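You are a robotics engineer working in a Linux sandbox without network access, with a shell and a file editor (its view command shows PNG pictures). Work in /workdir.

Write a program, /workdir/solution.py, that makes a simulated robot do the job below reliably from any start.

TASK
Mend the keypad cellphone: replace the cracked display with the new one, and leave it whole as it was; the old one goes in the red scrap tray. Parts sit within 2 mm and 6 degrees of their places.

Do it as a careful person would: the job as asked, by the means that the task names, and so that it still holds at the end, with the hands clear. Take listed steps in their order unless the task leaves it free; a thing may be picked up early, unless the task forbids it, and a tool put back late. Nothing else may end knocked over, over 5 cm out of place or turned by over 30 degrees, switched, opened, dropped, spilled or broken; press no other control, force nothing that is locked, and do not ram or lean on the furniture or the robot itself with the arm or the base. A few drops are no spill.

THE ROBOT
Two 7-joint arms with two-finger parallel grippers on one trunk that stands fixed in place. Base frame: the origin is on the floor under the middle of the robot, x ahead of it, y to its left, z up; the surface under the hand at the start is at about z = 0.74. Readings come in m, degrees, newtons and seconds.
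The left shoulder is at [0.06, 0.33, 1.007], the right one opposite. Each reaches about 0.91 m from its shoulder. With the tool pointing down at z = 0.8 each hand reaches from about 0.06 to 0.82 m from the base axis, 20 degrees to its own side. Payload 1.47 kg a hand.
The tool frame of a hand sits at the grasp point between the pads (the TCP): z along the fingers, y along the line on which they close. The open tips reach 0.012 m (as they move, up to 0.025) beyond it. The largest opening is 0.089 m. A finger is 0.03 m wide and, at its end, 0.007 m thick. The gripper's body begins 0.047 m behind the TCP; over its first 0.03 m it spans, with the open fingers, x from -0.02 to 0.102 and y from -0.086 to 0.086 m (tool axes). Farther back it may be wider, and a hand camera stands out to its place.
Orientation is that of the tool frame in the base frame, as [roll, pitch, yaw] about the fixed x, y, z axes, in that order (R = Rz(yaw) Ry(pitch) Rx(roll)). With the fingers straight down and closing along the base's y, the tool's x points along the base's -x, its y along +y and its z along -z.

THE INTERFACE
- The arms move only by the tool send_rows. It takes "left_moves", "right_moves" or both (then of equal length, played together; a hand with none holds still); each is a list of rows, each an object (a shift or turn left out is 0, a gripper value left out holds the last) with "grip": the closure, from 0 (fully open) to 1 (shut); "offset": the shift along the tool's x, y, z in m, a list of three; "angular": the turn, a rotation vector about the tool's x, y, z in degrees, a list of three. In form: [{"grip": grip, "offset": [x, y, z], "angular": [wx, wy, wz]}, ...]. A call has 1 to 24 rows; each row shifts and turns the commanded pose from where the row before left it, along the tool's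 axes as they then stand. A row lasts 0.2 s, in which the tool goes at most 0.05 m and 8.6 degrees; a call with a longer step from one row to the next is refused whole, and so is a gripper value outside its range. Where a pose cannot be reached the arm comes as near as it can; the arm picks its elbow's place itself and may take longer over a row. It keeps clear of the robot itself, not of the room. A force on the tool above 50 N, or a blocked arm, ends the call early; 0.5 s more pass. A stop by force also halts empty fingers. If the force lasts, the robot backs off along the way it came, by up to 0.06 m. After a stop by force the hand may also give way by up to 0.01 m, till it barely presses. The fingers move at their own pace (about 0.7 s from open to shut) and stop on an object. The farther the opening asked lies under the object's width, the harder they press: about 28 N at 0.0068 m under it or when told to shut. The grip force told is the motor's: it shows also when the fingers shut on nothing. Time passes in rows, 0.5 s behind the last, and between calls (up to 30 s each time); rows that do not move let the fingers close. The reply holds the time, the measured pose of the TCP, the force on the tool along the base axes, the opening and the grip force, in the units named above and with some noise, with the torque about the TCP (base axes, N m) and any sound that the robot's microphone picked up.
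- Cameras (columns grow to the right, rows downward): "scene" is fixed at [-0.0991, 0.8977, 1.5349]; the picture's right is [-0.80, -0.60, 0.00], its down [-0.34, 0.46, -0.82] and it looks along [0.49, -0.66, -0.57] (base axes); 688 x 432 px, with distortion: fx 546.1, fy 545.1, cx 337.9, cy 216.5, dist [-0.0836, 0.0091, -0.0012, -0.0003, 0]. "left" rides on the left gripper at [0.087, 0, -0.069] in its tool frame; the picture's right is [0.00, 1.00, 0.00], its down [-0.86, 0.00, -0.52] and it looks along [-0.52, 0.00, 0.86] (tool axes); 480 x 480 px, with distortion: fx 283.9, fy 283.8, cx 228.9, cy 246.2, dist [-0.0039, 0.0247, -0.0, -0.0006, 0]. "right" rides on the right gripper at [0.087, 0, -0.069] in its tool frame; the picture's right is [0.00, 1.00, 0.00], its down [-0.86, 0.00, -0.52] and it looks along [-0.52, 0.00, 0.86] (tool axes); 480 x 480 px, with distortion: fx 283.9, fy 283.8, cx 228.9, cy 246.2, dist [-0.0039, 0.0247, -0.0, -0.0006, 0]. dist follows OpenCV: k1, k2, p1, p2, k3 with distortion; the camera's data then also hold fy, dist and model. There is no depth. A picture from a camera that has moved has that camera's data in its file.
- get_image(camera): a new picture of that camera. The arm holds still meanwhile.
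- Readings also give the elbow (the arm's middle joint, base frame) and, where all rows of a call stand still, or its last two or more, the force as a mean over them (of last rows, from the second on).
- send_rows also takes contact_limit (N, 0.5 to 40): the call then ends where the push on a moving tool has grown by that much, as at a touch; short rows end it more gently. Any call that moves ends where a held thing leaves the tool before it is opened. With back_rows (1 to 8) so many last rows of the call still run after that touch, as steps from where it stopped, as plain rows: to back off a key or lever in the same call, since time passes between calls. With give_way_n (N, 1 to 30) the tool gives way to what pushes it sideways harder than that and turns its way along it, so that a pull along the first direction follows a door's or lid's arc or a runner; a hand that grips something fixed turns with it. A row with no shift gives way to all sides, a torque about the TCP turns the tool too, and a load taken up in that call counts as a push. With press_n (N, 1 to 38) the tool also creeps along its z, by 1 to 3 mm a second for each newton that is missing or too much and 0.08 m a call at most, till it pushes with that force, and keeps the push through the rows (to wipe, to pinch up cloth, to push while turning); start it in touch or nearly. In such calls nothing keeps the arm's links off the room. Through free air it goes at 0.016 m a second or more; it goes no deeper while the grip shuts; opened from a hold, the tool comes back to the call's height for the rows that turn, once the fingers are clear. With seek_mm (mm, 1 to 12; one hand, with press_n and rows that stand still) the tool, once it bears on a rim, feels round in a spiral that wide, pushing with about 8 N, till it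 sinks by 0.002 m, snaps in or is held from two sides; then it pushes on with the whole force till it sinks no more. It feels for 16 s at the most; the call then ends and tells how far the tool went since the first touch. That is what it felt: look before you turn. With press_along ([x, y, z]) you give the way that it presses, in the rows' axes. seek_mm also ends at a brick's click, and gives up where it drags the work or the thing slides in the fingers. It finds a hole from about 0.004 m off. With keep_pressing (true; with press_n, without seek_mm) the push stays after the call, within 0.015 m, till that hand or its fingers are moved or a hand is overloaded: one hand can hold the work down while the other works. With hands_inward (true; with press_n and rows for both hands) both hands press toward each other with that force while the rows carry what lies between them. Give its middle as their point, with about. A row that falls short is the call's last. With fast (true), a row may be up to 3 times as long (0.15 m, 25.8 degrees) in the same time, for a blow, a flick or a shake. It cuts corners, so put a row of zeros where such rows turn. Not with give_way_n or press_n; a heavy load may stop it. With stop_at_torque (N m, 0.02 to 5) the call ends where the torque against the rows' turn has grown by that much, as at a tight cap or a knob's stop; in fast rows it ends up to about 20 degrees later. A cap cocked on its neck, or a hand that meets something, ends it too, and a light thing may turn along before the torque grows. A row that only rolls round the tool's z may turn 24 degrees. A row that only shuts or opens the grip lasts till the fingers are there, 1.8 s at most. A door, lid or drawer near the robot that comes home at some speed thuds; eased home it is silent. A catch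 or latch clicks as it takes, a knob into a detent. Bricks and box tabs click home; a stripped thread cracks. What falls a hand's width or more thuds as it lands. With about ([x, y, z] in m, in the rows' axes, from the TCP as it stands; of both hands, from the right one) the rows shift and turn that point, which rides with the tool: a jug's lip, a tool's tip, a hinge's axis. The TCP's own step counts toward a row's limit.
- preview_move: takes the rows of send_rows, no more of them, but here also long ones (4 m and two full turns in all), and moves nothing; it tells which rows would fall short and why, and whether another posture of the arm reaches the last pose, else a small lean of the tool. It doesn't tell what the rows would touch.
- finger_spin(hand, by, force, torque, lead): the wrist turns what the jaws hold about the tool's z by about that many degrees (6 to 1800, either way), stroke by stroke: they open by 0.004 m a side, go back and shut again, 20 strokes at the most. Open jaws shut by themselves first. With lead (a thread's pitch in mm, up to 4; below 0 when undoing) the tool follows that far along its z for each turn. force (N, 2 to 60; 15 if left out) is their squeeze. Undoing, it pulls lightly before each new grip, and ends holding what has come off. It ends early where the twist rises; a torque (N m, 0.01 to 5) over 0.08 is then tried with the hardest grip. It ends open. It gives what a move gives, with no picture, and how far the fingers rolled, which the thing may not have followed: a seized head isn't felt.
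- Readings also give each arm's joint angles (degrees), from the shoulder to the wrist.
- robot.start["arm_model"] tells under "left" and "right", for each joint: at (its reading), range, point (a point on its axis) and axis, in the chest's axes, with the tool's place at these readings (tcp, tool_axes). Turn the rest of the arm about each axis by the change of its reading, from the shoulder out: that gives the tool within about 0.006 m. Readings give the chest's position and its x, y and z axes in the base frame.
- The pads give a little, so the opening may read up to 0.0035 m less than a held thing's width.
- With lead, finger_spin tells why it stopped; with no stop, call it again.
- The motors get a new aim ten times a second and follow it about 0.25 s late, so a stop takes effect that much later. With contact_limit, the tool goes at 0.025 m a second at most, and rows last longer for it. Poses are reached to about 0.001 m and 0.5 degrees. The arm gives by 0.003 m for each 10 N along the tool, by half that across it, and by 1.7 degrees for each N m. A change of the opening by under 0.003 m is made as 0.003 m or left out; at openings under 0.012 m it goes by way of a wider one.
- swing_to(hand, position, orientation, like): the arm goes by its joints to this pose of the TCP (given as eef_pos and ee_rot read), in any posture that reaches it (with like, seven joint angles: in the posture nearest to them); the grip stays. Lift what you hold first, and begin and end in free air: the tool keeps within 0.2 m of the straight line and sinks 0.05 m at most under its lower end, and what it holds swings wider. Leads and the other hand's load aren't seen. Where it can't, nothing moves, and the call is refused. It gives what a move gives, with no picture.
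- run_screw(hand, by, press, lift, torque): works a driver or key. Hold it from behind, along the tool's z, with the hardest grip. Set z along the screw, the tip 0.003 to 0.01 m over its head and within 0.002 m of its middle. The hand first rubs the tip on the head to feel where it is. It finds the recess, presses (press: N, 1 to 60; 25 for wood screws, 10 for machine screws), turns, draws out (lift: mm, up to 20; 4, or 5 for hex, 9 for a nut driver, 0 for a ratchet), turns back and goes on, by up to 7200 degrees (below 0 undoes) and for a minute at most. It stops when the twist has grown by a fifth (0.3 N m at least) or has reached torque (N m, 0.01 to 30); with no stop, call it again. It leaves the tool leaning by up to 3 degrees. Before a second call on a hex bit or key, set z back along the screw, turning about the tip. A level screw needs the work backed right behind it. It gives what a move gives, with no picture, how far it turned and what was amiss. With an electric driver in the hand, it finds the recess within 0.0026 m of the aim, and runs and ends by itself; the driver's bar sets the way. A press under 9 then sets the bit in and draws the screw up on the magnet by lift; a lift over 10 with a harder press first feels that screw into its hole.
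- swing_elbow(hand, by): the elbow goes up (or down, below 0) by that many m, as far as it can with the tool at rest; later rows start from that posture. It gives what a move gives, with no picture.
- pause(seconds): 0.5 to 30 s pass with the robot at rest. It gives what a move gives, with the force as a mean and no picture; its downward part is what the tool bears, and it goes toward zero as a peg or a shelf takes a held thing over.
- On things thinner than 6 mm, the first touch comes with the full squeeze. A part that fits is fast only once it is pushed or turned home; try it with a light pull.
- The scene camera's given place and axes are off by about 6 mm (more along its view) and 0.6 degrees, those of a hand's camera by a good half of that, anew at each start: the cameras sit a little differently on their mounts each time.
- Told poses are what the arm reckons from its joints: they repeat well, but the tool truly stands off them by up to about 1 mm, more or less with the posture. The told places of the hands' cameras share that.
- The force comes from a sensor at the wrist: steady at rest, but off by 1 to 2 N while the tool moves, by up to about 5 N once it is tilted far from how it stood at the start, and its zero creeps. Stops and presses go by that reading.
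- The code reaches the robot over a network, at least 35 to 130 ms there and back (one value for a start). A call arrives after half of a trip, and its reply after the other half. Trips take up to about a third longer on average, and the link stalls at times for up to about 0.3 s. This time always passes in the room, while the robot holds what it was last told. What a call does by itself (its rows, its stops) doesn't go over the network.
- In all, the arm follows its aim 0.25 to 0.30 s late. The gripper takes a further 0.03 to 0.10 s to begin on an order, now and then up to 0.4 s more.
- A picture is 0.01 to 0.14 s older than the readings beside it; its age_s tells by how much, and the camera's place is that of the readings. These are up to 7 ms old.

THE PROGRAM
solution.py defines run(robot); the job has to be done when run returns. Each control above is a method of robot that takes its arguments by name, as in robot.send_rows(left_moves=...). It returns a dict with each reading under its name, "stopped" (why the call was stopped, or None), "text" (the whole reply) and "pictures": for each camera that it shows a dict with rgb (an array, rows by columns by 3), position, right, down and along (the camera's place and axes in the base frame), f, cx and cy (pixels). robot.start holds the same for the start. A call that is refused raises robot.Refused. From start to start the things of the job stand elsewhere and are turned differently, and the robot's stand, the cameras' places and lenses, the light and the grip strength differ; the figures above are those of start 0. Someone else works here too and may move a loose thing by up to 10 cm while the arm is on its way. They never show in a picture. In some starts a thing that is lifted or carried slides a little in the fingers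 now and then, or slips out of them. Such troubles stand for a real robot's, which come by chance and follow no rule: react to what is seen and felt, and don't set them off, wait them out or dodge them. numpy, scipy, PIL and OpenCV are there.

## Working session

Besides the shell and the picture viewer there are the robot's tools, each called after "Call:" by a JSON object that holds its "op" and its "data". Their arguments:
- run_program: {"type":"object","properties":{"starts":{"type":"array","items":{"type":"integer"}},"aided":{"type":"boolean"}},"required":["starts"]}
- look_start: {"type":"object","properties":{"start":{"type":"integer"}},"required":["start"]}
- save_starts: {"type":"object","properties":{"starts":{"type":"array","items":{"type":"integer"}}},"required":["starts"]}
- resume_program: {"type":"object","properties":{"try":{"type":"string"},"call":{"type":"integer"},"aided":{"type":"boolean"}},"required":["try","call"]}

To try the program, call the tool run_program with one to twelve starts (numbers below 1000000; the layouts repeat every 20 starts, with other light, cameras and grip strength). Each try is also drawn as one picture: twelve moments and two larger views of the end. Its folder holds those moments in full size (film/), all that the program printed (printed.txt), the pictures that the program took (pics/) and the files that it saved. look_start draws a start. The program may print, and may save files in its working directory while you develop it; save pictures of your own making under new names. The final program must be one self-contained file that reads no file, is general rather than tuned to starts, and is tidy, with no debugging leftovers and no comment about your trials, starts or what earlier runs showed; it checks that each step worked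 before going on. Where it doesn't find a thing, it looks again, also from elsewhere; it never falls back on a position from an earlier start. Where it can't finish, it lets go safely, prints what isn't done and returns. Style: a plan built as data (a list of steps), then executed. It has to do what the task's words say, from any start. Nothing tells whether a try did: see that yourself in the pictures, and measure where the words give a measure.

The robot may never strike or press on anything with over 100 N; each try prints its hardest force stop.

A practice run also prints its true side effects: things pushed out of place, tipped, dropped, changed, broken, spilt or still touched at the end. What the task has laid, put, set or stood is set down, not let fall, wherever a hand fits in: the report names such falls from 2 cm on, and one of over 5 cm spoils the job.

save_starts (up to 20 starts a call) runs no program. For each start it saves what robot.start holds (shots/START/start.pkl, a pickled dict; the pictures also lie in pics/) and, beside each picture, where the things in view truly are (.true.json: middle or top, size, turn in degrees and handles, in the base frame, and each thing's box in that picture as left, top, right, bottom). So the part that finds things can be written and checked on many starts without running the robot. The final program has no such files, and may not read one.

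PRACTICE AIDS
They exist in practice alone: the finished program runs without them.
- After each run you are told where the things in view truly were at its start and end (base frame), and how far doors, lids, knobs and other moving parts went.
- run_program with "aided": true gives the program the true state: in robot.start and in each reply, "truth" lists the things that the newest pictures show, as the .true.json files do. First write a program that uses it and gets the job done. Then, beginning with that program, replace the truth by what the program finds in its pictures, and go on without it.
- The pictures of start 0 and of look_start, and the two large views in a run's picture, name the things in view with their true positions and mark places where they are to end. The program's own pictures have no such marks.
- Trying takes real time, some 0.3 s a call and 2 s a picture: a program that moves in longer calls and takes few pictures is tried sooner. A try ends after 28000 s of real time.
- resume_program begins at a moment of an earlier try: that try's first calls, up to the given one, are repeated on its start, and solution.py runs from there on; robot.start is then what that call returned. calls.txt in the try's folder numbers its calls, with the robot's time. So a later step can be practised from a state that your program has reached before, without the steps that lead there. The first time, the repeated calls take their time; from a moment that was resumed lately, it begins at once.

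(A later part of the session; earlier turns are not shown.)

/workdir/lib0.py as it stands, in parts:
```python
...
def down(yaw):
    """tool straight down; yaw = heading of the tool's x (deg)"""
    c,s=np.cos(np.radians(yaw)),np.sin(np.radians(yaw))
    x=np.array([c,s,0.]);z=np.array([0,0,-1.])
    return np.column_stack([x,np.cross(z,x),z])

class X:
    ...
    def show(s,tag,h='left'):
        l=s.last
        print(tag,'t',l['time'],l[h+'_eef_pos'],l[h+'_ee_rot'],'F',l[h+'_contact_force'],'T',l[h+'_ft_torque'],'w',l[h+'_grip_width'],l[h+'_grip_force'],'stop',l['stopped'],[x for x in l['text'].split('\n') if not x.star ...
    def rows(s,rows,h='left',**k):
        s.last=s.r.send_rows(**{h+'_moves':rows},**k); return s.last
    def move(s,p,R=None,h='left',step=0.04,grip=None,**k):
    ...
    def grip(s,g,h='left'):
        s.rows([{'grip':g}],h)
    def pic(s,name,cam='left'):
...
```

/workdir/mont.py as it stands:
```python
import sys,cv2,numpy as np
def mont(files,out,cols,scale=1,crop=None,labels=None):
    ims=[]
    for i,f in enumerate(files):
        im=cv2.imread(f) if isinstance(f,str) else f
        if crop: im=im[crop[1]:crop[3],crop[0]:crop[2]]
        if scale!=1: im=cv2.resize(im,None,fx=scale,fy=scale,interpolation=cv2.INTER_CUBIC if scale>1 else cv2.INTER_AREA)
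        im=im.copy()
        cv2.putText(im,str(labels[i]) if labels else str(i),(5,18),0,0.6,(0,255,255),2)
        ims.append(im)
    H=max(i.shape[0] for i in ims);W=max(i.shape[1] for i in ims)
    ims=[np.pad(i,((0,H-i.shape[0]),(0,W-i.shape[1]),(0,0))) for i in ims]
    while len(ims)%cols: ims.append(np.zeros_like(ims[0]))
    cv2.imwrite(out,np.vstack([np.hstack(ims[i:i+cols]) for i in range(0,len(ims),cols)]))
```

```bash
cd /workdir; ls runs/003_start0 runs/003_start0/pics; python3 -c "
from mont import *
d='runs/003_start0/'
mont([d+f'e{i}.png' for i in [2,3,4,5,6,8]],'my/a.png',3,1.35)
"
```

```text
runs/003_start0:
calls.txt
e1.pkl
e1.png
e2.pkl
e2.png
e3.pkl
e3.png
e4.pkl
e4.png
e5.pkl
e5.png
e6.pkl
e6.png
e7.pkl
e7.png
e8.pkl
e8.png
e9.pkl
e9.png
film
film.png
pics
printed.txt
solution.py

runs/003_start0/pics:
000_left.json
000_left.png
000_right.json
000_right.png
000_scene.json
000_scene.png
004_left.json
004_left.png
006_left.json
006_left.png
008_left.json
008_left.png
012_left.json
012_left.png
017_left.json
017_left.png
019_left.json
019_left.png
023_left.json
023_left.png
025_left.json
025_left.png
027_left.json
027_left.png
```

View /workdir/my/a.png

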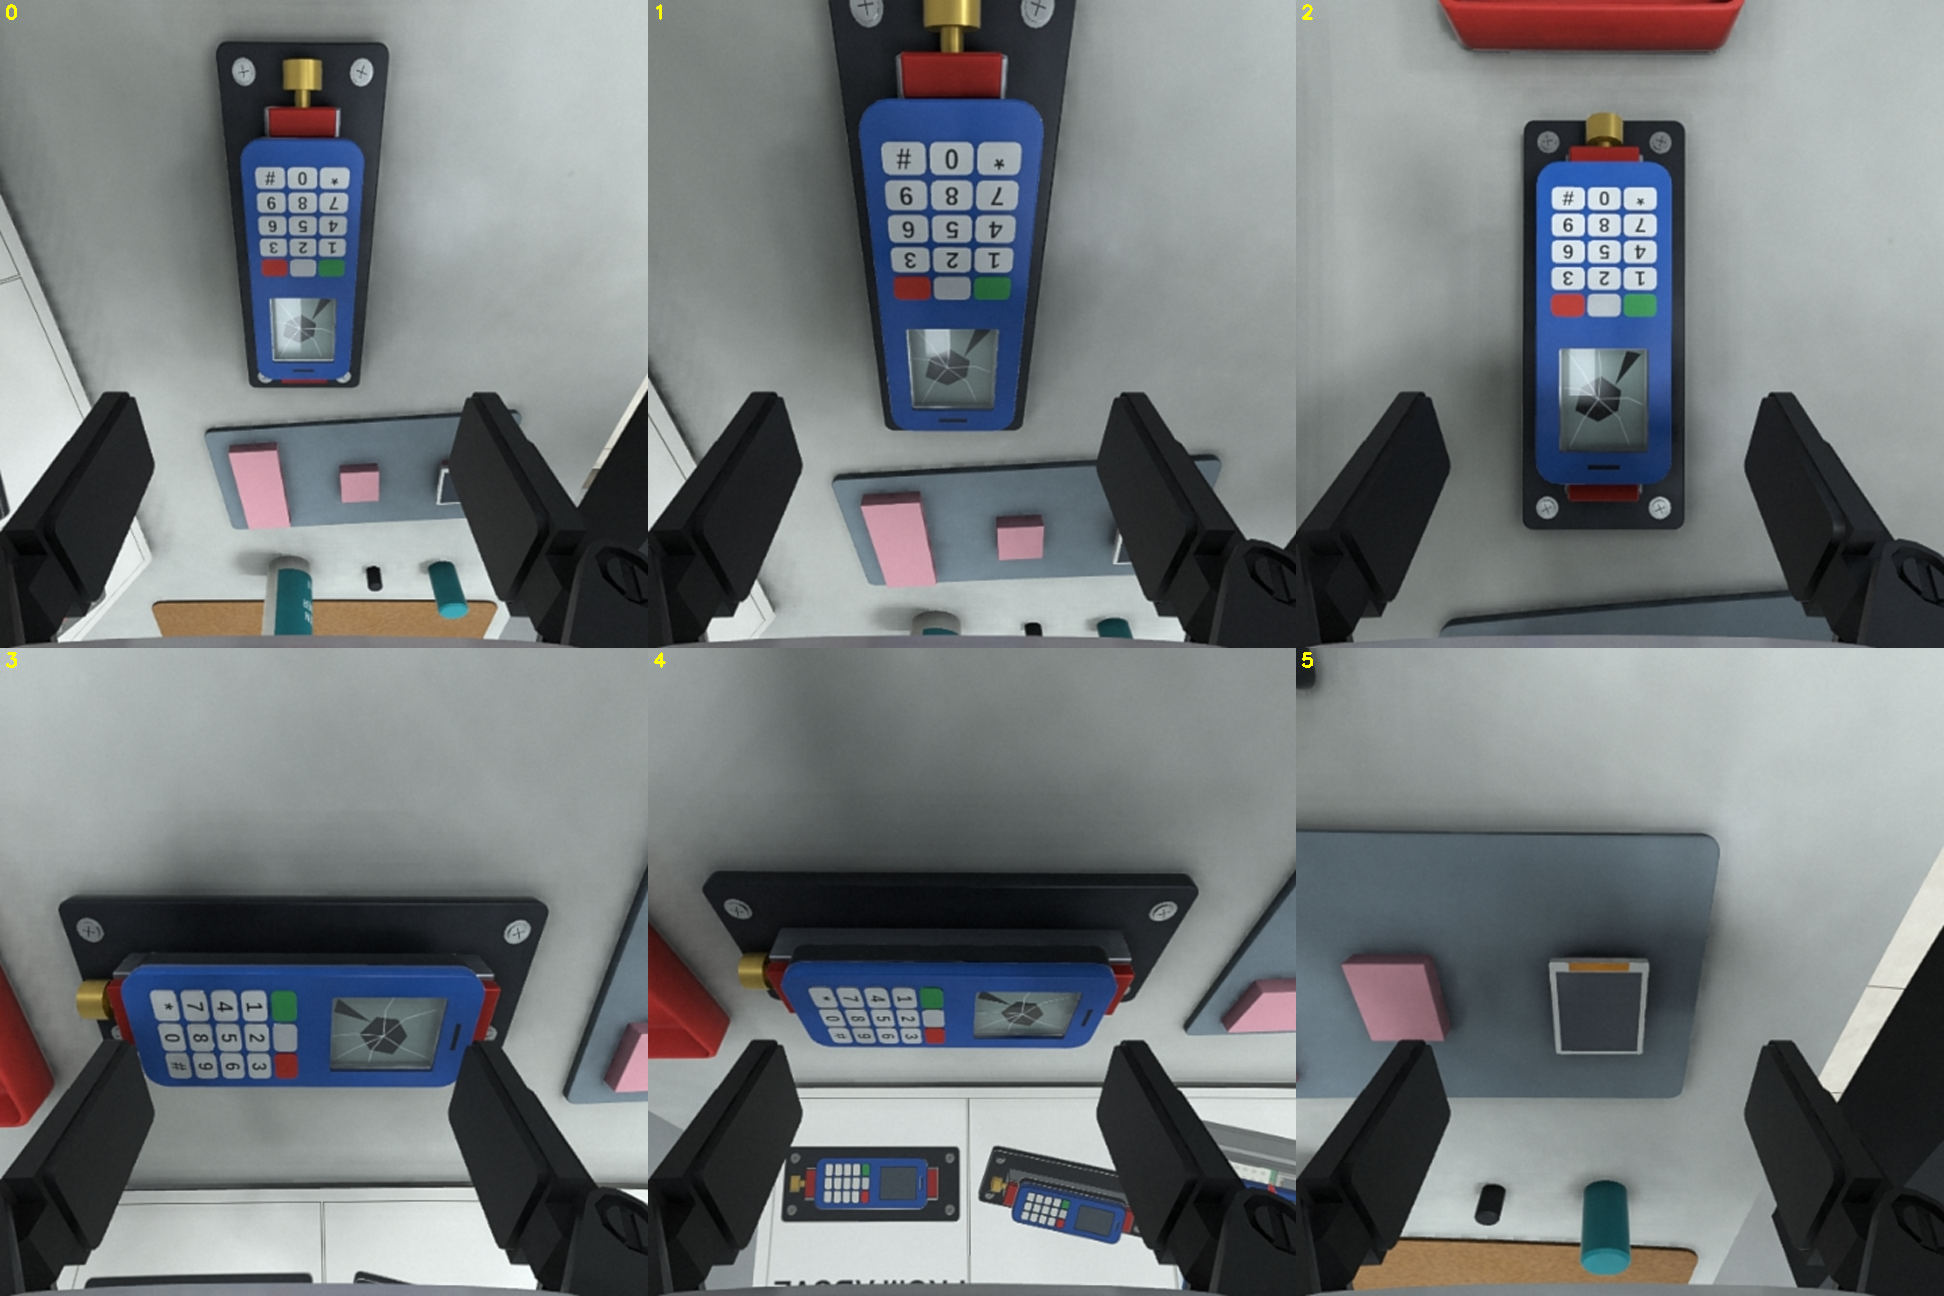

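```bash
cd /workdir; python3 - <<'E'
s=open('lib0.py').read()
s=s.replace("if not x.startswith(('left_','right_','chest','time'))","if not x.startswith(('left_','right_','chest','time','left joints','right joints'))")
open('lib0.py','w').write(s)
E
cat lib0.py > solution.py; cat >> solution.py <<'E'

def run(robot):
    x=X(robot)
    x.move([0.25,-0.42,1.07],h='right')
    R=down(-90)
    x.move([0.36,0.0,0.85],R); x.show('a')
    for i in range(3):
        x.rows([{}]); x.show('still')
    for i in range(4):
        x.move([0.36,0.0,0.85],R); x.show('corr')
    for i in range(3):
        x.rows([{'offset':[0.0003,0,0]}]); x.show('small')
    for g in [0,0.2,0.35,0.47,0.56,0.63,0.8,1.0]:
        x.move([0.36,0.0,0.772],R)
        x.grip(g); x.show('grip %.2f'%g)
        x.pic('f%02d'%(g*100))
        x.move([0.36,0.0,0.745],R,step=0.0012,contact_limit=3); x.show('touch')
        x.last=robot.pause(seconds=0.5); x.show('pause')
    x.move([0.36,0.0,0.85],R)
E
```

```text
(no output)
```

Call:
{"op": "run_program", "data": {"starts": [0], "aided": true}}

```text
start 0: the program ran to its end; ended at 60 s after 53 calls; force stops 0; side effects: none; picture: runs/004_start0/film.png
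truly, at the start (base frame, m): new display middle [0.343, 0.19, 0.755], turned -85.0 degrees; steel display retainer middle [0.458, 0.043, 0.775], turned -90.0 degrees; blue keypad cover middle [0.458, 0.017, 0.777], turned -90.0 degrees; cracked display middle [0.458, 0.043, 0.775], turned -90.0 degrees; red scrap tray top [0.463, -0.151, 0.744], turned -90.0 degrees; red scrap tray middle [0.463, -0.151, 0.752], turned -90.0 degrees; small parts board middle [0.415, 0.196, 0.746], turned -85.0 degrees; screen spray bottle middle [0.473, 0.33, 0.797], turned -90.0 degrees; teal spray cap middle [0.328, 0.332, 0.758], turned 90.0 degrees; black spray nozzle middle [0.393, 0.335, 0.748], turned 90.0 degrees; keypad cellphone leaflet middle [0.696, 0.097, 0.873], turned -89.0 degrees
truly, at the end (base frame, m): new display middle [0.343, 0.19, 0.755], turned -85.0 degrees; steel display retainer middle [0.458, 0.043, 0.775], turned -90.0 degrees; blue keypad cover middle [0.458, 0.017, 0.777], turned -90.0 degrees; cracked display middle [0.458, 0.043, 0.775], turned -90.0 degrees; red scrap tray top [0.463, -0.151, 0.744], turned -90.0 degrees; red scrap tray middle [0.463, -0.151, 0.752], turned -90.0 degrees; small parts board middle [0.415, 0.196, 0.746], turned -85.0 degrees; keypad cellphone leaflet middle [0.696, 0.097, 0.873], turned -89.0 degrees; teal spray cap middle [0.328, 0.332, 0.758], turned 90.0 degrees; black spray nozzle middle [0.393, 0.335, 0.748], turned 90.0 degrees; screen spray bottle middle [0.473, 0.33, 0.797], turned -90.0 degrees
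on the tool changed by as much as was asked; the commanded pose now lies on the row's line, as far along as the tool got ["stopped in row 8 (left hand): the force on the tool changed by as much as was asked; the commanded pose now lies on the row's line, as far along as the tool got"]
pause t 43.6 [0.3599, 0.0, 0.7643] [-180.0, -0.1, -90.0] F [-0.1, 0.0, 0.2] T [0.02, -0.01, 0.0] w 0.0389 0.1 stop None []
grip 0.63 t 45.5 [0.3598, 0.0004, 0.7719] [-179.9, 0.2, -90.0] F [-0.1, -0.1, -0.2] T [0.02, -0.02, 0.01] w 0.0329 0.1 stop None []
touch t 47.7 [0.36, 0.0004, 0.7648] [-180.0, 0.2, -90.0] F [-0.2, -0.1, 0.2] T [0.01, -0.04, 0.01] w 0.0329 0.2 stop stopped in row 8 (left hand): the force on the tool changed by as much as was asked; the commanded pose now lies on the row's line, as far along as the tool got ["stopped in row 8 (left hand): the force on the tool changed by as much as was asked; the commanded pose now lies on the row's line, as far along as the tool got"]
pause t 48.8 [0.3601, 0.0005, 0.7648] [-180.0, 0.2, -90.0] F [-0.2, -0.1, 0.3] T [0.03, -0.02, 0.0] w 0.0329 0.1 stop None []
grip 0.80 t 50.6 [0.3602, 0.0002, 0.7723] [-179.9, 0.2, -90.0] F [0.0, -0.2, 0.0] T [0.04, 0.0, 0.0] w 0.0181 0.0 stop None []
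touch t 52.8 [0.3597, -0.0003, 0.7655] [-179.9, 0.2, -90.0] F [0.2, -0.2, 0.4] T [0.0, 0.02, 0.01] w 0.0181 0.1 stop stopped in row 8 (left hand): the force on the tool changed by as much as was asked; the commanded pose now lies on the row's line, as far along as the tool got ["stopped in row 8 (left hand): the force on the tool changed by as much as was asked; the commanded pose now lies on the row's line, as far along as the tool got"]
pause t 53.8 [0.3598, -0.0002, 0.7655] [-179.9, 0.2, -90.0] F [0.1, 0.0, 0.3] T [0.0, 0.03, 0.02] w 0.0181 0.1 stop None []
grip 1.00 t 55.6 [0.3596, 0.0003, 0.7719] [180.0, -0.5, -89.9] F [-0.1, 0.0, 0.2] T [0.01, -0.02, 0.01] w 0.0 22.7 stop None []
touch t 58.0 [0.3602, -0.0006, 0.7646] [179.7, -0.1, -90.0] F [-0.1, -0.2, 0.2] T [0.03, -0.02, 0.0] w 0.0 22.2 stop stopped in row 8 (left hand): the force on the tool changed by as much as was asked; the commanded pose now lies on the row's line, as far along as the tool got ["stopped in row 8 (left hand): the force on the tool changed by as much as was asked; the commanded pose now lies on the row's line, as far along as the tool got"]
pause t 59.0 [0.3601, -0.0005, 0.7646] [179.7, -0.1, -89.9] F [-0.1, -0.1, 0.0] T [0.03, -0.02, 0.0] w 0.0 22.7 stop None []
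```

```bash
cd /workdir; cat runs/004_start0/printed.txt | cut -c1-330
```

```text
a t 5.4 [0.3601, -0.0003, 0.8503] [179.9, 0.1, -89.8] F [0.0, -0.5, 0.2] T [0.09, 0.0, 0.0] w 0.0888 0.1 stop None []
still t 6.2 [0.3602, -0.0004, 0.8503] [179.9, 0.0, -90.0] F [0.0, 0.0, 0.1] T [0.01, -0.01, 0.0] w 0.0888 0.0 stop None []
still t 7.0 [0.3602, -0.0003, 0.8504] [179.9, 0.0, -90.0] F [0.1, -0.1, 0.0] T [0.02, 0.01, 0.0] w 0.0888 0.0 stop None []
still t 7.8 [0.3602, -0.0003, 0.8503] [179.9, 0.0, -90.0] F [0.0, -0.1, 0.1] T [0.02, 0.0, 0.0] w 0.0888 0.0 stop None []
corr t 8.7 [0.3602, -0.0003, 0.8503] [179.9, 0.0, -90.0] F [0.0, -0.1, 0.0] T [0.02, 0.0, 0.01] w 0.0888 0.0 stop None []
corr t 9.5 [0.3602, -0.0003, 0.8503] [179.9, 0.0, -90.0] F [0.1, -0.1, 0.1] T [0.02, 0.01, 0.0] w 0.0888 0.0 stop None []
corr t 10.3 [0.3593, 0.0008, 0.8495] [-179.4, -0.1, -90.0] F [0.1, -0.2, 0.0] T [0.03, 0.01, 0.0] w 0.0888 0.0 stop None []
corr t 11.1 [0.36, -0.0003, 0.8503] [179.9, 0.0, -90.0] F [0.0, -0.1, 0.0] T [0.02, 0.01, 0.0] w 0.0888 0.0 stop None []
small t 11.9 [0.36, -0.0003, 0.8504] [179.9, 0.0, -90.0] F [0.1, -0.2, 0.0] T [0.03, 0.01, 0.0] w 0.0888 0.0 stop None []
small t 12.7 [0.3607, -0.0008, 0.8502] [179.9, 0.0, -90.0] F [-0.1, 0.0, 0.1] T [0.0, -0.01, 0.0] w 0.0888 0.1 stop None []
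small t 13.5 [0.3607, -0.0009, 0.8503] [179.9, 0.0, -90.0] F [-0.1, -0.2, 0.1] T [0.03, -0.01, 0.0] w 0.0888 0.1 stop None []
grip 0.00 t 15.3 [0.3594, 0.0004, 0.7714] [179.9, 0.0, -90.0] F [-0.1, 0.0, 0.1] T [0.02, -0.01, 0.01] w 0.0888 0.0 stop None []
touch t 19.9 [0.3597, -0.0002, 0.7524] [179.9, 0.0, -90.0] F [-0.2, -0.1, 0.5] T [0.04, -0.04, 0.01] w 0.0888 0.1 stop stopped in row 20 (left hand): the force on the tool changed by as much as was asked; the commanded pose now lies on the row's line, as far along as the tool got ["stopped in row 20 (left hand): the force on the
pause t 21.0 [0.3598, -0.0003, 0.7525] [179.9, 0.0, -90.0] F [-0.3, -0.1, 0.2] T [0.03, -0.04, 0.0] w 0.0888 0.1 stop None []
grip 0.20 t 23.0 [0.3594, 0.0002, 0.7718] [179.9, 0.0, -90.0] F [-0.2, 0.0, -0.2] T [0.01, -0.04, 0.0] w 0.0707 0.0 stop None []
touch t 26.3 [0.3594, 0.0003, 0.7588] [-180.0, 0.0, -90.0] F [-0.1, -0.2, 0.5] T [0.04, -0.02, 0.0] w 0.0707 0.7 stop stopped in row 13 (left hand): the force on the tool changed by as much as was asked; the commanded pose now lies on the row's line, as far along as the tool got ["stopped in row 13 (left hand): the force on the 
pause t 27.4 [0.3595, 0.0003, 0.7588] [179.9, 0.0, -90.0] F [-0.4, -0.1, 0.3] T [0.03, -0.04, 0.0] w 0.0707 0.1 stop None []
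grip 0.35 t 29.2 [0.36, -0.0002, 0.7717] [-180.0, 0.0, -90.0] F [-0.3, -0.1, 0.1] T [0.02, -0.04, 0.0] w 0.0581 0.1 stop None []
touch t 31.9 [0.3604, -0.0005, 0.7614] [-180.0, 0.0, -90.0] F [-0.3, -0.2, 0.1] T [0.04, -0.04, 0.01] w 0.0581 0.1 stop stopped in row 11 (left hand): the force on the tool changed by as much as was asked; the commanded pose now lies on the row's line, as far along as the tool got ["stopped in row 11 (left hand): the force on th
pause t 33.0 [0.3605, -0.0006, 0.7614] [-180.0, 0.0, -90.0] F [-0.3, -0.2, 0.1] T [0.05, -0.03, 0.01] w 0.0581 0.0 stop None []
grip 0.47 t 34.8 [0.3592, 0.0006, 0.7723] [-180.0, -0.1, -90.0] F [0.0, -0.3, -0.1] T [0.05, -0.01, 0.0] w 0.0466 0.0 stop None []
touch t 37.3 [0.3597, 0.0002, 0.7634] [-180.0, 0.0, -90.0] F [-0.2, -0.2, 0.2] T [0.04, -0.05, 0.0] w 0.0466 0.0 stop stopped in row 9 (left hand): the force on the tool changed by as much as was asked; the commanded pose now lies on the row's line, as far along as the tool got ["stopped in row 9 (left hand): the force on the to
pause t 38.4 [0.3597, 0.0003, 0.7635] [-180.0, -0.1, -90.0] F [-0.2, -0.1, 0.1] T [0.02, -0.04, 0.01] w 0.0466 0.0 stop None []
grip 0.56 t 40.2 [0.3597, 0.0007, 0.7718] [-180.0, -0.1, -90.0] F [-0.1, -0.2, -0.2] T [0.04, -0.03, 0.0] w 0.0389 0.0 stop None []
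touch t 42.5 [0.36, -0.0001, 0.7643] [-180.0, -0.1, -90.0] F [0.0, -0.1, 0.3] T [0.0, -0.02, 0.0] w 0.0389 0.0 stop stopped in row 8 (left hand): the force on the tool changed by as much as was asked; the commanded pose now lies on the row's line, as far along as the tool got ["stopped in row 8 (left hand): the force on the tool
pause t 43.6 [0.3599, 0.0, 0.7643] [-180.0, -0.1, -90.0] F [-0.1, 0.0, 0.2] T [0.02, -0.01, 0.0] w 0.0389 0.1 stop None []
grip 0.63 t 45.5 [0.3598, 0.0004, 0.7719] [-179.9, 0.2, -90.0] F [-0.1, -0.1, -0.2] T [0.02, -0.02, 0.01] w 0.0329 0.1 stop None []
touch t 47.7 [0.36, 0.0004, 0.7648] [-180.0, 0.2, -90.0] F [-0.2, -0.1, 0.2] T [0.01, -0.04, 0.01] w 0.0329 0.2 stop stopped in row 8 (left hand): the force on the tool changed by as much as was asked; the commanded pose now lies on the row's line, as far along as the tool got ["stopped in row 8 (left hand): the force on the too
pause t 48.8 [0.3601, 0.0005, 0.7648] [-180.0, 0.2, -90.0] F [-0.2, -0.1, 0.3] T [0.03, -0.02, 0.0] w 0.0329 0.1 stop None []
grip 0.80 t 50.6 [0.3602, 0.0002, 0.7723] [-179.9, 0.2, -90.0] F [0.0, -0.2, 0.0] T [0.04, 0.0, 0.0] w 0.0181 0.0 stop None []
touch t 52.8 [0.3597, -0.0003, 0.7655] [-179.9, 0.2, -90.0] F [0.2, -0.2, 0.4] T [0.0, 0.02, 0.01] w 0.0181 0.1 stop stopped in row 8 (left hand): the force on the tool changed by as much as was asked; the commanded pose now lies on the row's line, as far along as the tool got ["stopped in row 8 (left hand): the force on the too
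pause t 53.8 [0.3598, -0.0002, 0.7655] [-179.9, 0.2, -90.0] F [0.1, 0.0, 0.3] T [0.0, 0.03, 0.02] w 0.0181 0.1 stop None []
grip 1.00 t 55.6 [0.3596, 0.0003, 0.7719] [180.0, -0.5, -89.9] F [-0.1, 0.0, 0.2] T [0.01, -0.02, 0.01] w 0.0 22.7 stop None []
touch t 58.0 [0.3602, -0.0006, 0.7646] [179.7, -0.1, -90.0] F [-0.1, -0.2, 0.2] T [0.03, -0.02, 0.0] w 0.0 22.2 stop stopped in row 8 (left hand): the force on the tool changed by as much as was asked; the commanded pose now lies on the row's line, as far along as the tool got ["stopped in row 8 (left hand): the force on the too
pause t 59.0 [0.3601, -0.0005, 0.7646] [179.7, -0.1, -89.9] F [-0.1, -0.1, 0.0] T [0.03, -0.02, 0.0] w 0.0 22.7 stop None []
```

```bash
cd /workdir; cat > lib0.py <<'E'
import numpy as np, pickle, cv2
from scipy.spatial.transform import Rotation as Rot

def down(yaw):
    c,s=np.cos(np.radians(yaw)),np.sin(np.radians(yaw))
    x=np.array([c,s,0.]);z=np.array([0,0,-1.])
    return np.column_stack([x,np.cross(z,x),z])
def tip(w):
    return np.interp(w,[0,0.0181,0.0329,0.0389,0.0466,0.0581,0.0707,0.0888],[0.0248,0.0254,0.0248,0.0243,0.0234,0.0214,0.0186,0.0124])
def G(w): return float(np.clip(1-w/0.0888,0,1))

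class X:
    def __init__(s,robot):
        s.r=robot; s.last=robot.start
        s.cmd={h:s.pose(h) for h in ('left','right')}
    def pose(s,h='left'):
        return np.array(s.last[h+'_eef_pos']),Rot.from_euler('xyz',s.last[h+'_ee_rot'],degrees=True).as_matrix()
    def show(s,tag,h='left'):
        l=s.last
        print(tag,'t',l['time'],l[h+'_eef_pos'],'err',np.round((s.pose(h)[0]-s.cmd[h][0])*1000,1),l[h+'_ee_rot'],'F',l[h+'_contact_force'],'T',l[h+'_ft_torque'],'w',l[h+'_grip_width'],l[h+'_grip_force'],[x[:230] for x in l['text'].split('\n') if not x.startswith(('left_','right_','chest','time','left joints','right joints'))])
    def rows(s,rows,h='left',**k):
        s.last=s.r.send_rows(**{h+'_moves':rows},**k); return s.last
    def move(s,p,R=None,h='left',step=0.04,grip=None,**k):
        p0,R0=s.cmd[h]
        if R is None: R=R0
        p=np.array(p,float)
        rv=Rot.from_matrix(R0.T@R).as_rotvec()
        n=int(max(1,np.ceil(np.linalg.norm(p-p0)/step),np.ceil(np.degrees(np.linalg.norm(rv))/8)))
        rows=[]
        for i in range(n):
            Ri=R0@Rot.from_rotvec(rv*i/n).as_matrix()
            r={'offset':(Ri.T@(p-p0)/n).tolist(),'angular':np.degrees(rv/n).tolist()}
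            if grip is not None: r['grip']=grip
            rows.append(r)
        s.cmd[h]=(p,R)
        for i in range(0,n,24):
            s.rows(rows[i:i+24],h,**k)
            if s.last['stopped']:
                d=p-p0; t=(s.pose(h)[0]-p0)@d/(d@d)
                s.cmd[h]=(p0+t*d,R)
                break
    def rel(s,d,h='left',**k):
        s.move(s.cmd[h][0]+np.array(d),None,h,**k)
    def grip(s,g,h='left'):
        s.rows([{'grip':g}],h)
    def pause(s,t=0.5): s.last=s.r.pause(seconds=t)
    def pic(s,name,cam='left'):
        g=s.r.get_image(camera=cam); r=s.last
        p=g['pictures'][cam]
        d=dict(p); 
        for h in ('left','right'):
            d[h+'_pos']=r[h+'_eef_pos']; d[h+'_rot']=r[h+'_ee_rot']; d[h+'_w']=r[h+'_grip_width']; d[h+'_j']=r[h+'_joint angles']
        d['truth']=g.get('truth'); s.g=g
        pickle.dump(d,open(name+'.pkl','wb'))
        cv2.imwrite(name+'.png',p['rgb'][:,:,::-1])
        for t in g.get('truth') or []:
            if 'centre' in t and t['name'] in('new display','steel display retainer','blue keypad cover','cracked display'): print('     ',name,t['name'],t['centre'],t['yaw'],t['tilt'],t['foot_top_z'])
        return p
E
cat lib0.py > solution.py; cat >> solution.py <<'E'

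def run(robot):
    x=X(robot)
    x.move([0.25,-0.42,1.07],h='right')
    R=down(-90)
    x.move([0.458,0.017,0.85],R,grip=G(0.058)); x.show('a')
    x.move([0.458,0.017,0.7972],R,step=0.01); x.show('a')
    x.pic('g0')
    x.grip(1); x.show('grip'); x.pause(); x.show('p')
    x.pic('g1')
    for i in range(12):
        x.rel([0,0,0.001]); x.show('up')
    x.rel([0,0,0.04],step=0.01); x.show('up')
    x.pic('g2'); x.pic('g2s','scene')
    # park
    a=np.radians(5); b=np.array([0.415,0.196])+0.072*np.array([np.cos(a),np.sin(a)])
    x.move([b[0],b[1],0.85],down(-85)); x.pic('g3')
    x.move([b[0],b[1],0.785],down(-85)); x.pic('g4')
    x.move([b[0],b[1],0.76],down(-85),step=0.0015,contact_limit=3); x.show('touch')
    x.grip(G(0.058)); x.show('open'); x.pic('g5')
    x.rel([0,0,0.06]); x.pic('g6')
    x.move([0.458,0.043,0.85],R); x.pic('g7')
    x.move([0.458,0.043,0.805],R); x.pic('g8')
    x.move([0.458,0.043,0.85],R)
    R2=down(180)
    x.grip(0)
    x.move([0.458,0.043,0.85],R2)
    x.move([0.468,0.043,0.80],R2); x.show('s'); x.pic('g9')
    R3=R2@Rot.from_euler('y',-25,degrees=True).as_matrix()
    x.move([0.47,0.043,0.805],R3); x.show('s'); x.pic('g10')
    x.move([0.458,0.043,0.85],R2)
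    x.move([0.458,0.043,0.85],R)
E
```

```text
(no output)
```

Call:
{"op": "run_program", "data": {"starts": [0], "aided": true}}

```text
start 0: the program ran to its end; ended at 44 s after 44 calls; force stops 0; side effects: none; picture: runs/005_start0/film.png
truly, at the start (base frame, m): new display middle [0.343, 0.19, 0.755], turned -85.0 degrees; steel display retainer middle [0.458, 0.043, 0.775], turned -90.0 degrees; blue keypad cover middle [0.458, 0.017, 0.777], turned -90.0 degrees; cracked display middle [0.458, 0.043, 0.775], turned -90.0 degrees; red scrap tray top [0.463, -0.151, 0.744], turned -90.0 degrees; red scrap tray middle [0.463, -0.151, 0.752], turned -90.0 degrees; small parts board middle [0.415, 0.196, 0.746], turned -85.0 degrees; screen spray bottle middle [0.473, 0.33, 0.797], turned -90.0 degrees; teal spray cap middle [0.328, 0.332, 0.758], turned 90.0 degrees; black spray nozzle middle [0.393, 0.335, 0.748], turned 90.0 degrees; keypad cellphone leaflet middle [0.696, 0.097, 0.873], turned -89.0 degrees
truly, at the end (base frame, m): new display middle [0.343, 0.19, 0.755], turned -85.0 degrees; steel display retainer middle [0.458, 0.043, 0.775], turned -90.0 degrees; blue keypad cover middle [0.487, 0.202, 0.752], turned -85.0 degrees; cracked display middle [0.458, 0.043, 0.775], turned -90.0 degrees; red scrap tray top [0.463, -0.151, 0.744], turned -90.0 degrees; small parts board middle [0.415, 0.196, 0.746], turned -85.0 degrees; red scrap tray middle [0.463, -0.151, 0.752], turned -90.0 degrees; keypad cellphone leaflet middle [0.696, 0.097, 0.873], turned -89.0 degrees; screen spray bottle middle [0.473, 0.33, 0.797], turned -90.0 degrees; black spray nozzle middle [0.393, 0.335, 0.748], turned 90.0 degrees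; teal spray cap middle [0.328, 0.332, 0.758], turned 90.0 degrees
-85.0 0 [0.76, 0.767]
      g4 cracked display [0.458, 0.043, 0.775] -90.0 0 [0.773, 0.777]
touch t 26.9 [0.4869, 0.2022, 0.7729] err [ 0.2 -0.1  0. ] [179.9, 0.0, -85.3] F [0.1, -0.3, 0.6] T [0.06, 0.0, 0.0] w 0.0466 27.6 ["stopped in row 10 (left hand): the force on the tool changed by as much as was asked; the commanded pose now lies on the row's line, as far along as the tool got"]
open t 27.9 [0.4869, 0.2022, 0.7729] err [ 0.2 -0.1  0. ] [179.9, 0.0, -85.1] F [-0.1, -0.2, 0.1] T [0.05, -0.02, 0.01] w 0.0581 0.1 []
      g5 new display [0.343, 0.19, 0.755] -85.0 0 [0.753, 0.757]
      g5 steel display retainer [0.458, 0.043, 0.775] -90.0 0 [0.773, 0.778]
      g5 blue keypad cover [0.487, 0.202, 0.752] -85.0 0 [0.748, 0.755]
      g5 cracked display [0.458, 0.043, 0.775] -90.0 0 [0.773, 0.777]
      g6 new display [0.343, 0.19, 0.755] -85.0 0 [0.753, 0.757]
      g6 steel display retainer [0.458, 0.043, 0.775] -90.0 0 [0.773, 0.778]
      g6 blue keypad cover [0.487, 0.202, 0.752] -85.0 0 [0.748, 0.755]
      g6 cracked display [0.458, 0.043, 0.775] -90.0 0 [0.773, 0.777]
      g7 new display [0.343, 0.19, 0.755] -85.0 0 [0.753, 0.757]
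      g7 steel display retainer [0.458, 0.043, 0.775] -90.0 0 [0.773, 0.778]
      g7 blue keypad cover [0.487, 0.202, 0.752] -85.0 0 [0.748, 0.755]
      g7 cracked display [0.458, 0.043, 0.775] -90.0 0 [0.773, 0.777]
      g8 new display [0.343, 0.19, 0.755] -85.0 0 [0.753, 0.757]
      g8 steel display retainer [0.458, 0.043, 0.775] -90.0 0 [0.773, 0.778]
      g8 blue keypad cover [0.487, 0.202, 0.752] -85.0 0 [0.748, 0.755]
      g8 cracked display [0.458, 0.043, 0.775] -90.0 0 [0.773, 0.777]
s t 38.2 [0.4685, 0.0431, 0.7997] err [ 0.5  0.1 -0.3] [179.9, 0.2, -179.7] F [-0.1, -0.2, 0.2] T [0.03, -0.02, 0.0] w 0.0888 0.0 []
      g9 new display [0.343, 0.19, 0.755] -85.0 0 [0.753, 0.757]
      g9 steel display retainer [0.458, 0.043, 0.775] -90.0 0 [0.773, 0.778]
      g9 blue keypad cover [0.487, 0.202, 0.752] -85.0 0 [0.748, 0.755]
      g9 cracked display [0.458, 0.043, 0.775] -90.0 0 [0.773, 0.777]
s t 39.7 [0.4704, 0.0429, 0.8046] err [ 0.4 -0.1 -0.4] [-179.9, 24.9, -180.0] F [0.8, -0.1, -0.1] T [0.03, 0.12, 0.0] w 0.0888 0.0 []
      g10 new display [0.343, 0.19, 0.755] -85.0 0 [0.753, 0.757]
      g10 steel display retainer [0.458, 0.043, 0.775] -90.0 0 [0.773, 0.778]
      g10 blue keypad cover [0.487, 0.202, 0.752] -85.0 0 [0.748, 0.755]
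      g10 cracked display [0.458, 0.043, 0.775] -90.0 0 [0.773, 0.777]
```

```bash
cd /workdir; cat runs/005_start0/printed.txt | cut -c1-300 | grep -v "new display"; python3 -c "
from mont import *
d='runs/005_start0/'
mont([d+f'g{i}.png' for i in [1,2,5,8,9,10]],'my/a.png',3,1.35)
"
```

```text
a t 5.4 [0.4586, 0.016, 0.8509] err [ 0.6 -1.   0.9] [179.7, 0.0, -89.9] F [0.0, -0.5, 0.2] T [0.08, 0.0, 0.0] w 0.0581 0.1 []
a t 7.2 [0.4585, 0.0166, 0.7978] err [ 0.5 -0.4  0.6] [179.7, 0.0, -90.1] F [-0.1, -0.4, 0.1] T [0.07, -0.01, 0.01] w 0.0581 0.0 []
      g0 steel display retainer [0.458, 0.043, 0.775] -90.0 0 [0.773, 0.778]
      g0 blue keypad cover [0.458, 0.017, 0.777] -90.0 0 [0.773, 0.78]
      g0 cracked display [0.458, 0.043, 0.775] -90.0 0 [0.773, 0.777]
grip t 8.9 [0.4583, 0.017, 0.798] err [0.3 0.  0.8] [179.8, 0.1, -90.0] F [-0.1, -0.2, 0.0] T [0.05, 0.0, 0.01] w 0.0466 27.7 []
p t 9.9 [0.4583, 0.017, 0.798] err [0.3 0.  0.8] [179.8, 0.1, -90.0] F [0.0, -0.2, 0.1] T [0.05, 0.0, 0.0] w 0.0466 27.0 []
      g1 steel display retainer [0.458, 0.043, 0.775] -90.0 0 [0.773, 0.778]
      g1 blue keypad cover [0.458, 0.017, 0.777] -90.0 0 [0.773, 0.78]
      g1 cracked display [0.458, 0.043, 0.775] -90.0 0 [0.773, 0.777]
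up t 10.8 [0.4583, 0.017, 0.798] err [ 0.3  0.  -0.2] [179.8, 0.1, -90.0] F [0.8, -0.8, -2.3] T [0.03, -0.03, 0.0] w 0.0466 27.8 []
up t 11.6 [0.4583, 0.017, 0.7981] err [ 0.3  0.  -1.1] [179.8, 0.1, -90.0] F [1.4, -1.4, -5.1] T [0.03, -0.04, 0.0] w 0.0466 28.1 []
up t 12.4 [0.4583, 0.017, 0.7981] err [ 0.3  0.  -2.1] [179.8, 0.1, -90.0] F [1.8, -1.8, -8.2] T [0.01, -0.04, 0.0] w 0.0466 27.6 []
up t 13.2 [0.4583, 0.017, 0.7981] err [ 0.3  0.  -3.1] [179.8, 0.1, -90.0] F [2.1, -2.1, -10.8] T [0.0, -0.05, 0.0] w 0.0466 27.6 []
up t 14.1 [0.4583, 0.017, 0.7981] err [ 0.3  0.  -4.1] [179.8, 0.1, -90.0] F [2.9, -2.8, -12.6] T [-0.01, -0.07, 0.01] w 0.0466 27.6 []
up t 14.9 [0.4586, 0.0166, 0.8014] err [ 0.6 -0.4 -1.8] [179.9, 0.0, -90.0] F [-1.2, 0.9, -0.6] T [0.02, -0.02, 0.0] w 0.0466 28.0 ['heard: pop']
up t 15.7 [0.4583, 0.0166, 0.8046] err [ 0.3 -0.4  0.4] [179.8, 0.1, -90.0] F [-0.1, -0.2, -0.1] T [0.03, -0.01, 0.0] w 0.0466 27.8 []
up t 16.5 [0.4583, 0.0166, 0.8057] err [ 0.3 -0.4  0.5] [179.8, 0.1, -90.0] F [-0.1, -0.3, -0.1] T [0.05, -0.02, 0.0] w 0.0466 28.2 []
up t 17.3 [0.4584, 0.0166, 0.8068] err [ 0.4 -0.4  0.6] [179.8, 0.1, -90.0] F [-0.1, -0.1, -0.1] T [0.03, -0.01, 0.0] w 0.0466 27.8 []
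up t 18.1 [0.4584, 0.0166, 0.8078] err [ 0.4 -0.4  0.6] [179.8, 0.1, -90.0] F [0.0, -0.1, 0.0] T [0.02, 0.0, 0.0] w 0.0466 27.6 []
up t 18.9 [0.4584, 0.0167, 0.8089] err [ 0.4 -0.3  0.7] [179.8, 0.1, -90.0] F [0.1, -0.2, -0.2] T [0.03, 0.02, 0.0] w 0.0466 27.8 []
up t 19.7 [0.4584, 0.0165, 0.8098] err [ 0.4 -0.5  0.6] [179.8, 0.1, -90.0] F [-0.2, -0.3, -0.1] T [0.04, -0.03, -0.01] w 0.0466 27.7 []
up t 21.3 [0.4586, 0.0167, 0.8497] err [ 0.6 -0.3  0.5] [179.9, 0.0, -90.0] F [0.0, -0.1, -0.2] T [0.04, 0.0, -0.01] w 0.0466 28.0 []
      g2 steel display retainer [0.458, 0.043, 0.775] -90.0 0 [0.773, 0.778]
      g2 blue keypad cover [0.459, 0.017, 0.828] -90.0 0 [0.825, 0.832]
      g2 cracked display [0.458, 0.043, 0.775] -90.0 0 [0.773, 0.777]
      g2s steel display retainer [0.458, 0.043, 0.775] -90.0 0 [0.773, 0.778]
      g2s blue keypad cover [0.459, 0.017, 0.828] -90.0 0 [0.824, 0.832]
      g2s cracked display [0.458, 0.043, 0.775] -90.0 0 [0.773, 0.777]
      g3 steel display retainer [0.458, 0.043, 0.775] -90.0 0 [0.773, 0.778]
      g3 blue keypad cover [0.487, 0.202, 0.829] -85.0 0 [0.825, 0.833]
      g3 cracked display [0.458, 0.043, 0.775] -90.0 0 [0.773, 0.777]
      g4 steel display retainer [0.458, 0.043, 0.775] -90.0 0 [0.773, 0.778]
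      g4 blue keypad cover [0.486, 0.203, 0.764] -85.0 0 [0.76, 0.767]
      g4 cracked display [0.458, 0.043, 0.775] -90.0 0 [0.773, 0.777]
touch t 26.9 [0.4869, 0.2022, 0.7729] err [ 0.2 -0.1  0. ] [179.9, 0.0, -85.3] F [0.1, -0.3, 0.6] T [0.06, 0.0, 0.0] w 0.0466 27.6 ["stopped in row 10 (left hand): the force on the tool changed by as much as was asked; the commanded pose now lies on the row's line, as far along as the tool got"]
open t 27.9 [0.4869, 0.2022, 0.7729] err [ 0.2 -0.1  0. ] [179.9, 0.0, -85.1] F [-0.1, -0.2, 0.1] T [0.05, -0.02, 0.01] w 0.0581 0.1 []
      g5 steel display retainer [0.458, 0.043, 0.775] -90.0 0 [0.773, 0.778]
      g5 blue keypad cover [0.487, 0.202, 0.752] -85.0 0 [0.748, 0.755]
      g5 cracked display [0.458, 0.043, 0.775] -90.0 0 [0.773, 0.777]
      g6 steel display retainer [0.458, 0.043, 0.775] -90.0 0 [0.773, 0.778]
      g6 blue keypad cover [0.487, 0.202, 0.752] -85.0 0 [0.748, 0.755]
      g6 cracked display [0.458, 0.043, 0.775] -90.0 0 [0.773, 0.777]
      g7 steel display retainer [0.458, 0.043, 0.775] -90.0 0 [0.773, 0.778]
      g7 blue keypad cover [0.487, 0.202, 0.752] -85.0 0 [0.748, 0.755]
      g7 cracked display [0.458, 0.043, 0.775] -90.0 0 [0.773, 0.777]
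      g8 steel display retainer [0.458, 0.043, 0.775] -90.0 0 [0.773, 0.778]
      g8 blue keypad cover [0.487, 0.202, 0.752] -85.0 0 [0.748, 0.755]
      g8 cracked display [0.458, 0.043, 0.775] -90.0 0 [0.773, 0.777]
s t 38.2 [0.4685, 0.0431, 0.7997] err [ 0.5  0.1 -0.3] [179.9, 0.2, -179.7] F [-0.1, -0.2, 0.2] T [0.03, -0.02, 0.0] w 0.0888 0.0 []
      g9 steel display retainer [0.458, 0.043, 0.775] -90.0 0 [0.773, 0.778]
      g9 blue keypad cover [0.487, 0.202, 0.752] -85.0 0 [0.748, 0.755]
      g9 cracked display [0.458, 0.043, 0.775] -90.0 0 [0.773, 0.777]
s t 39.7 [0.4704, 0.0429, 0.8046] err [ 0.4 -0.1 -0.4] [-179.9, 24.9, -180.0] F [0.8, -0.1, -0.1] T [0.03, 0.12, 0.0] w 0.0888 0.0 []
      g10 steel display retainer [0.458, 0.043, 0.775] -90.0 0 [0.773, 0.778]
      g10 blue keypad cover [0.487, 0.202, 0.752] -85.0 0 [0.748, 0.755]
      g10 cracked display [0.458, 0.043, 0.775] -90.0 0 [0.773, 0.777]
```

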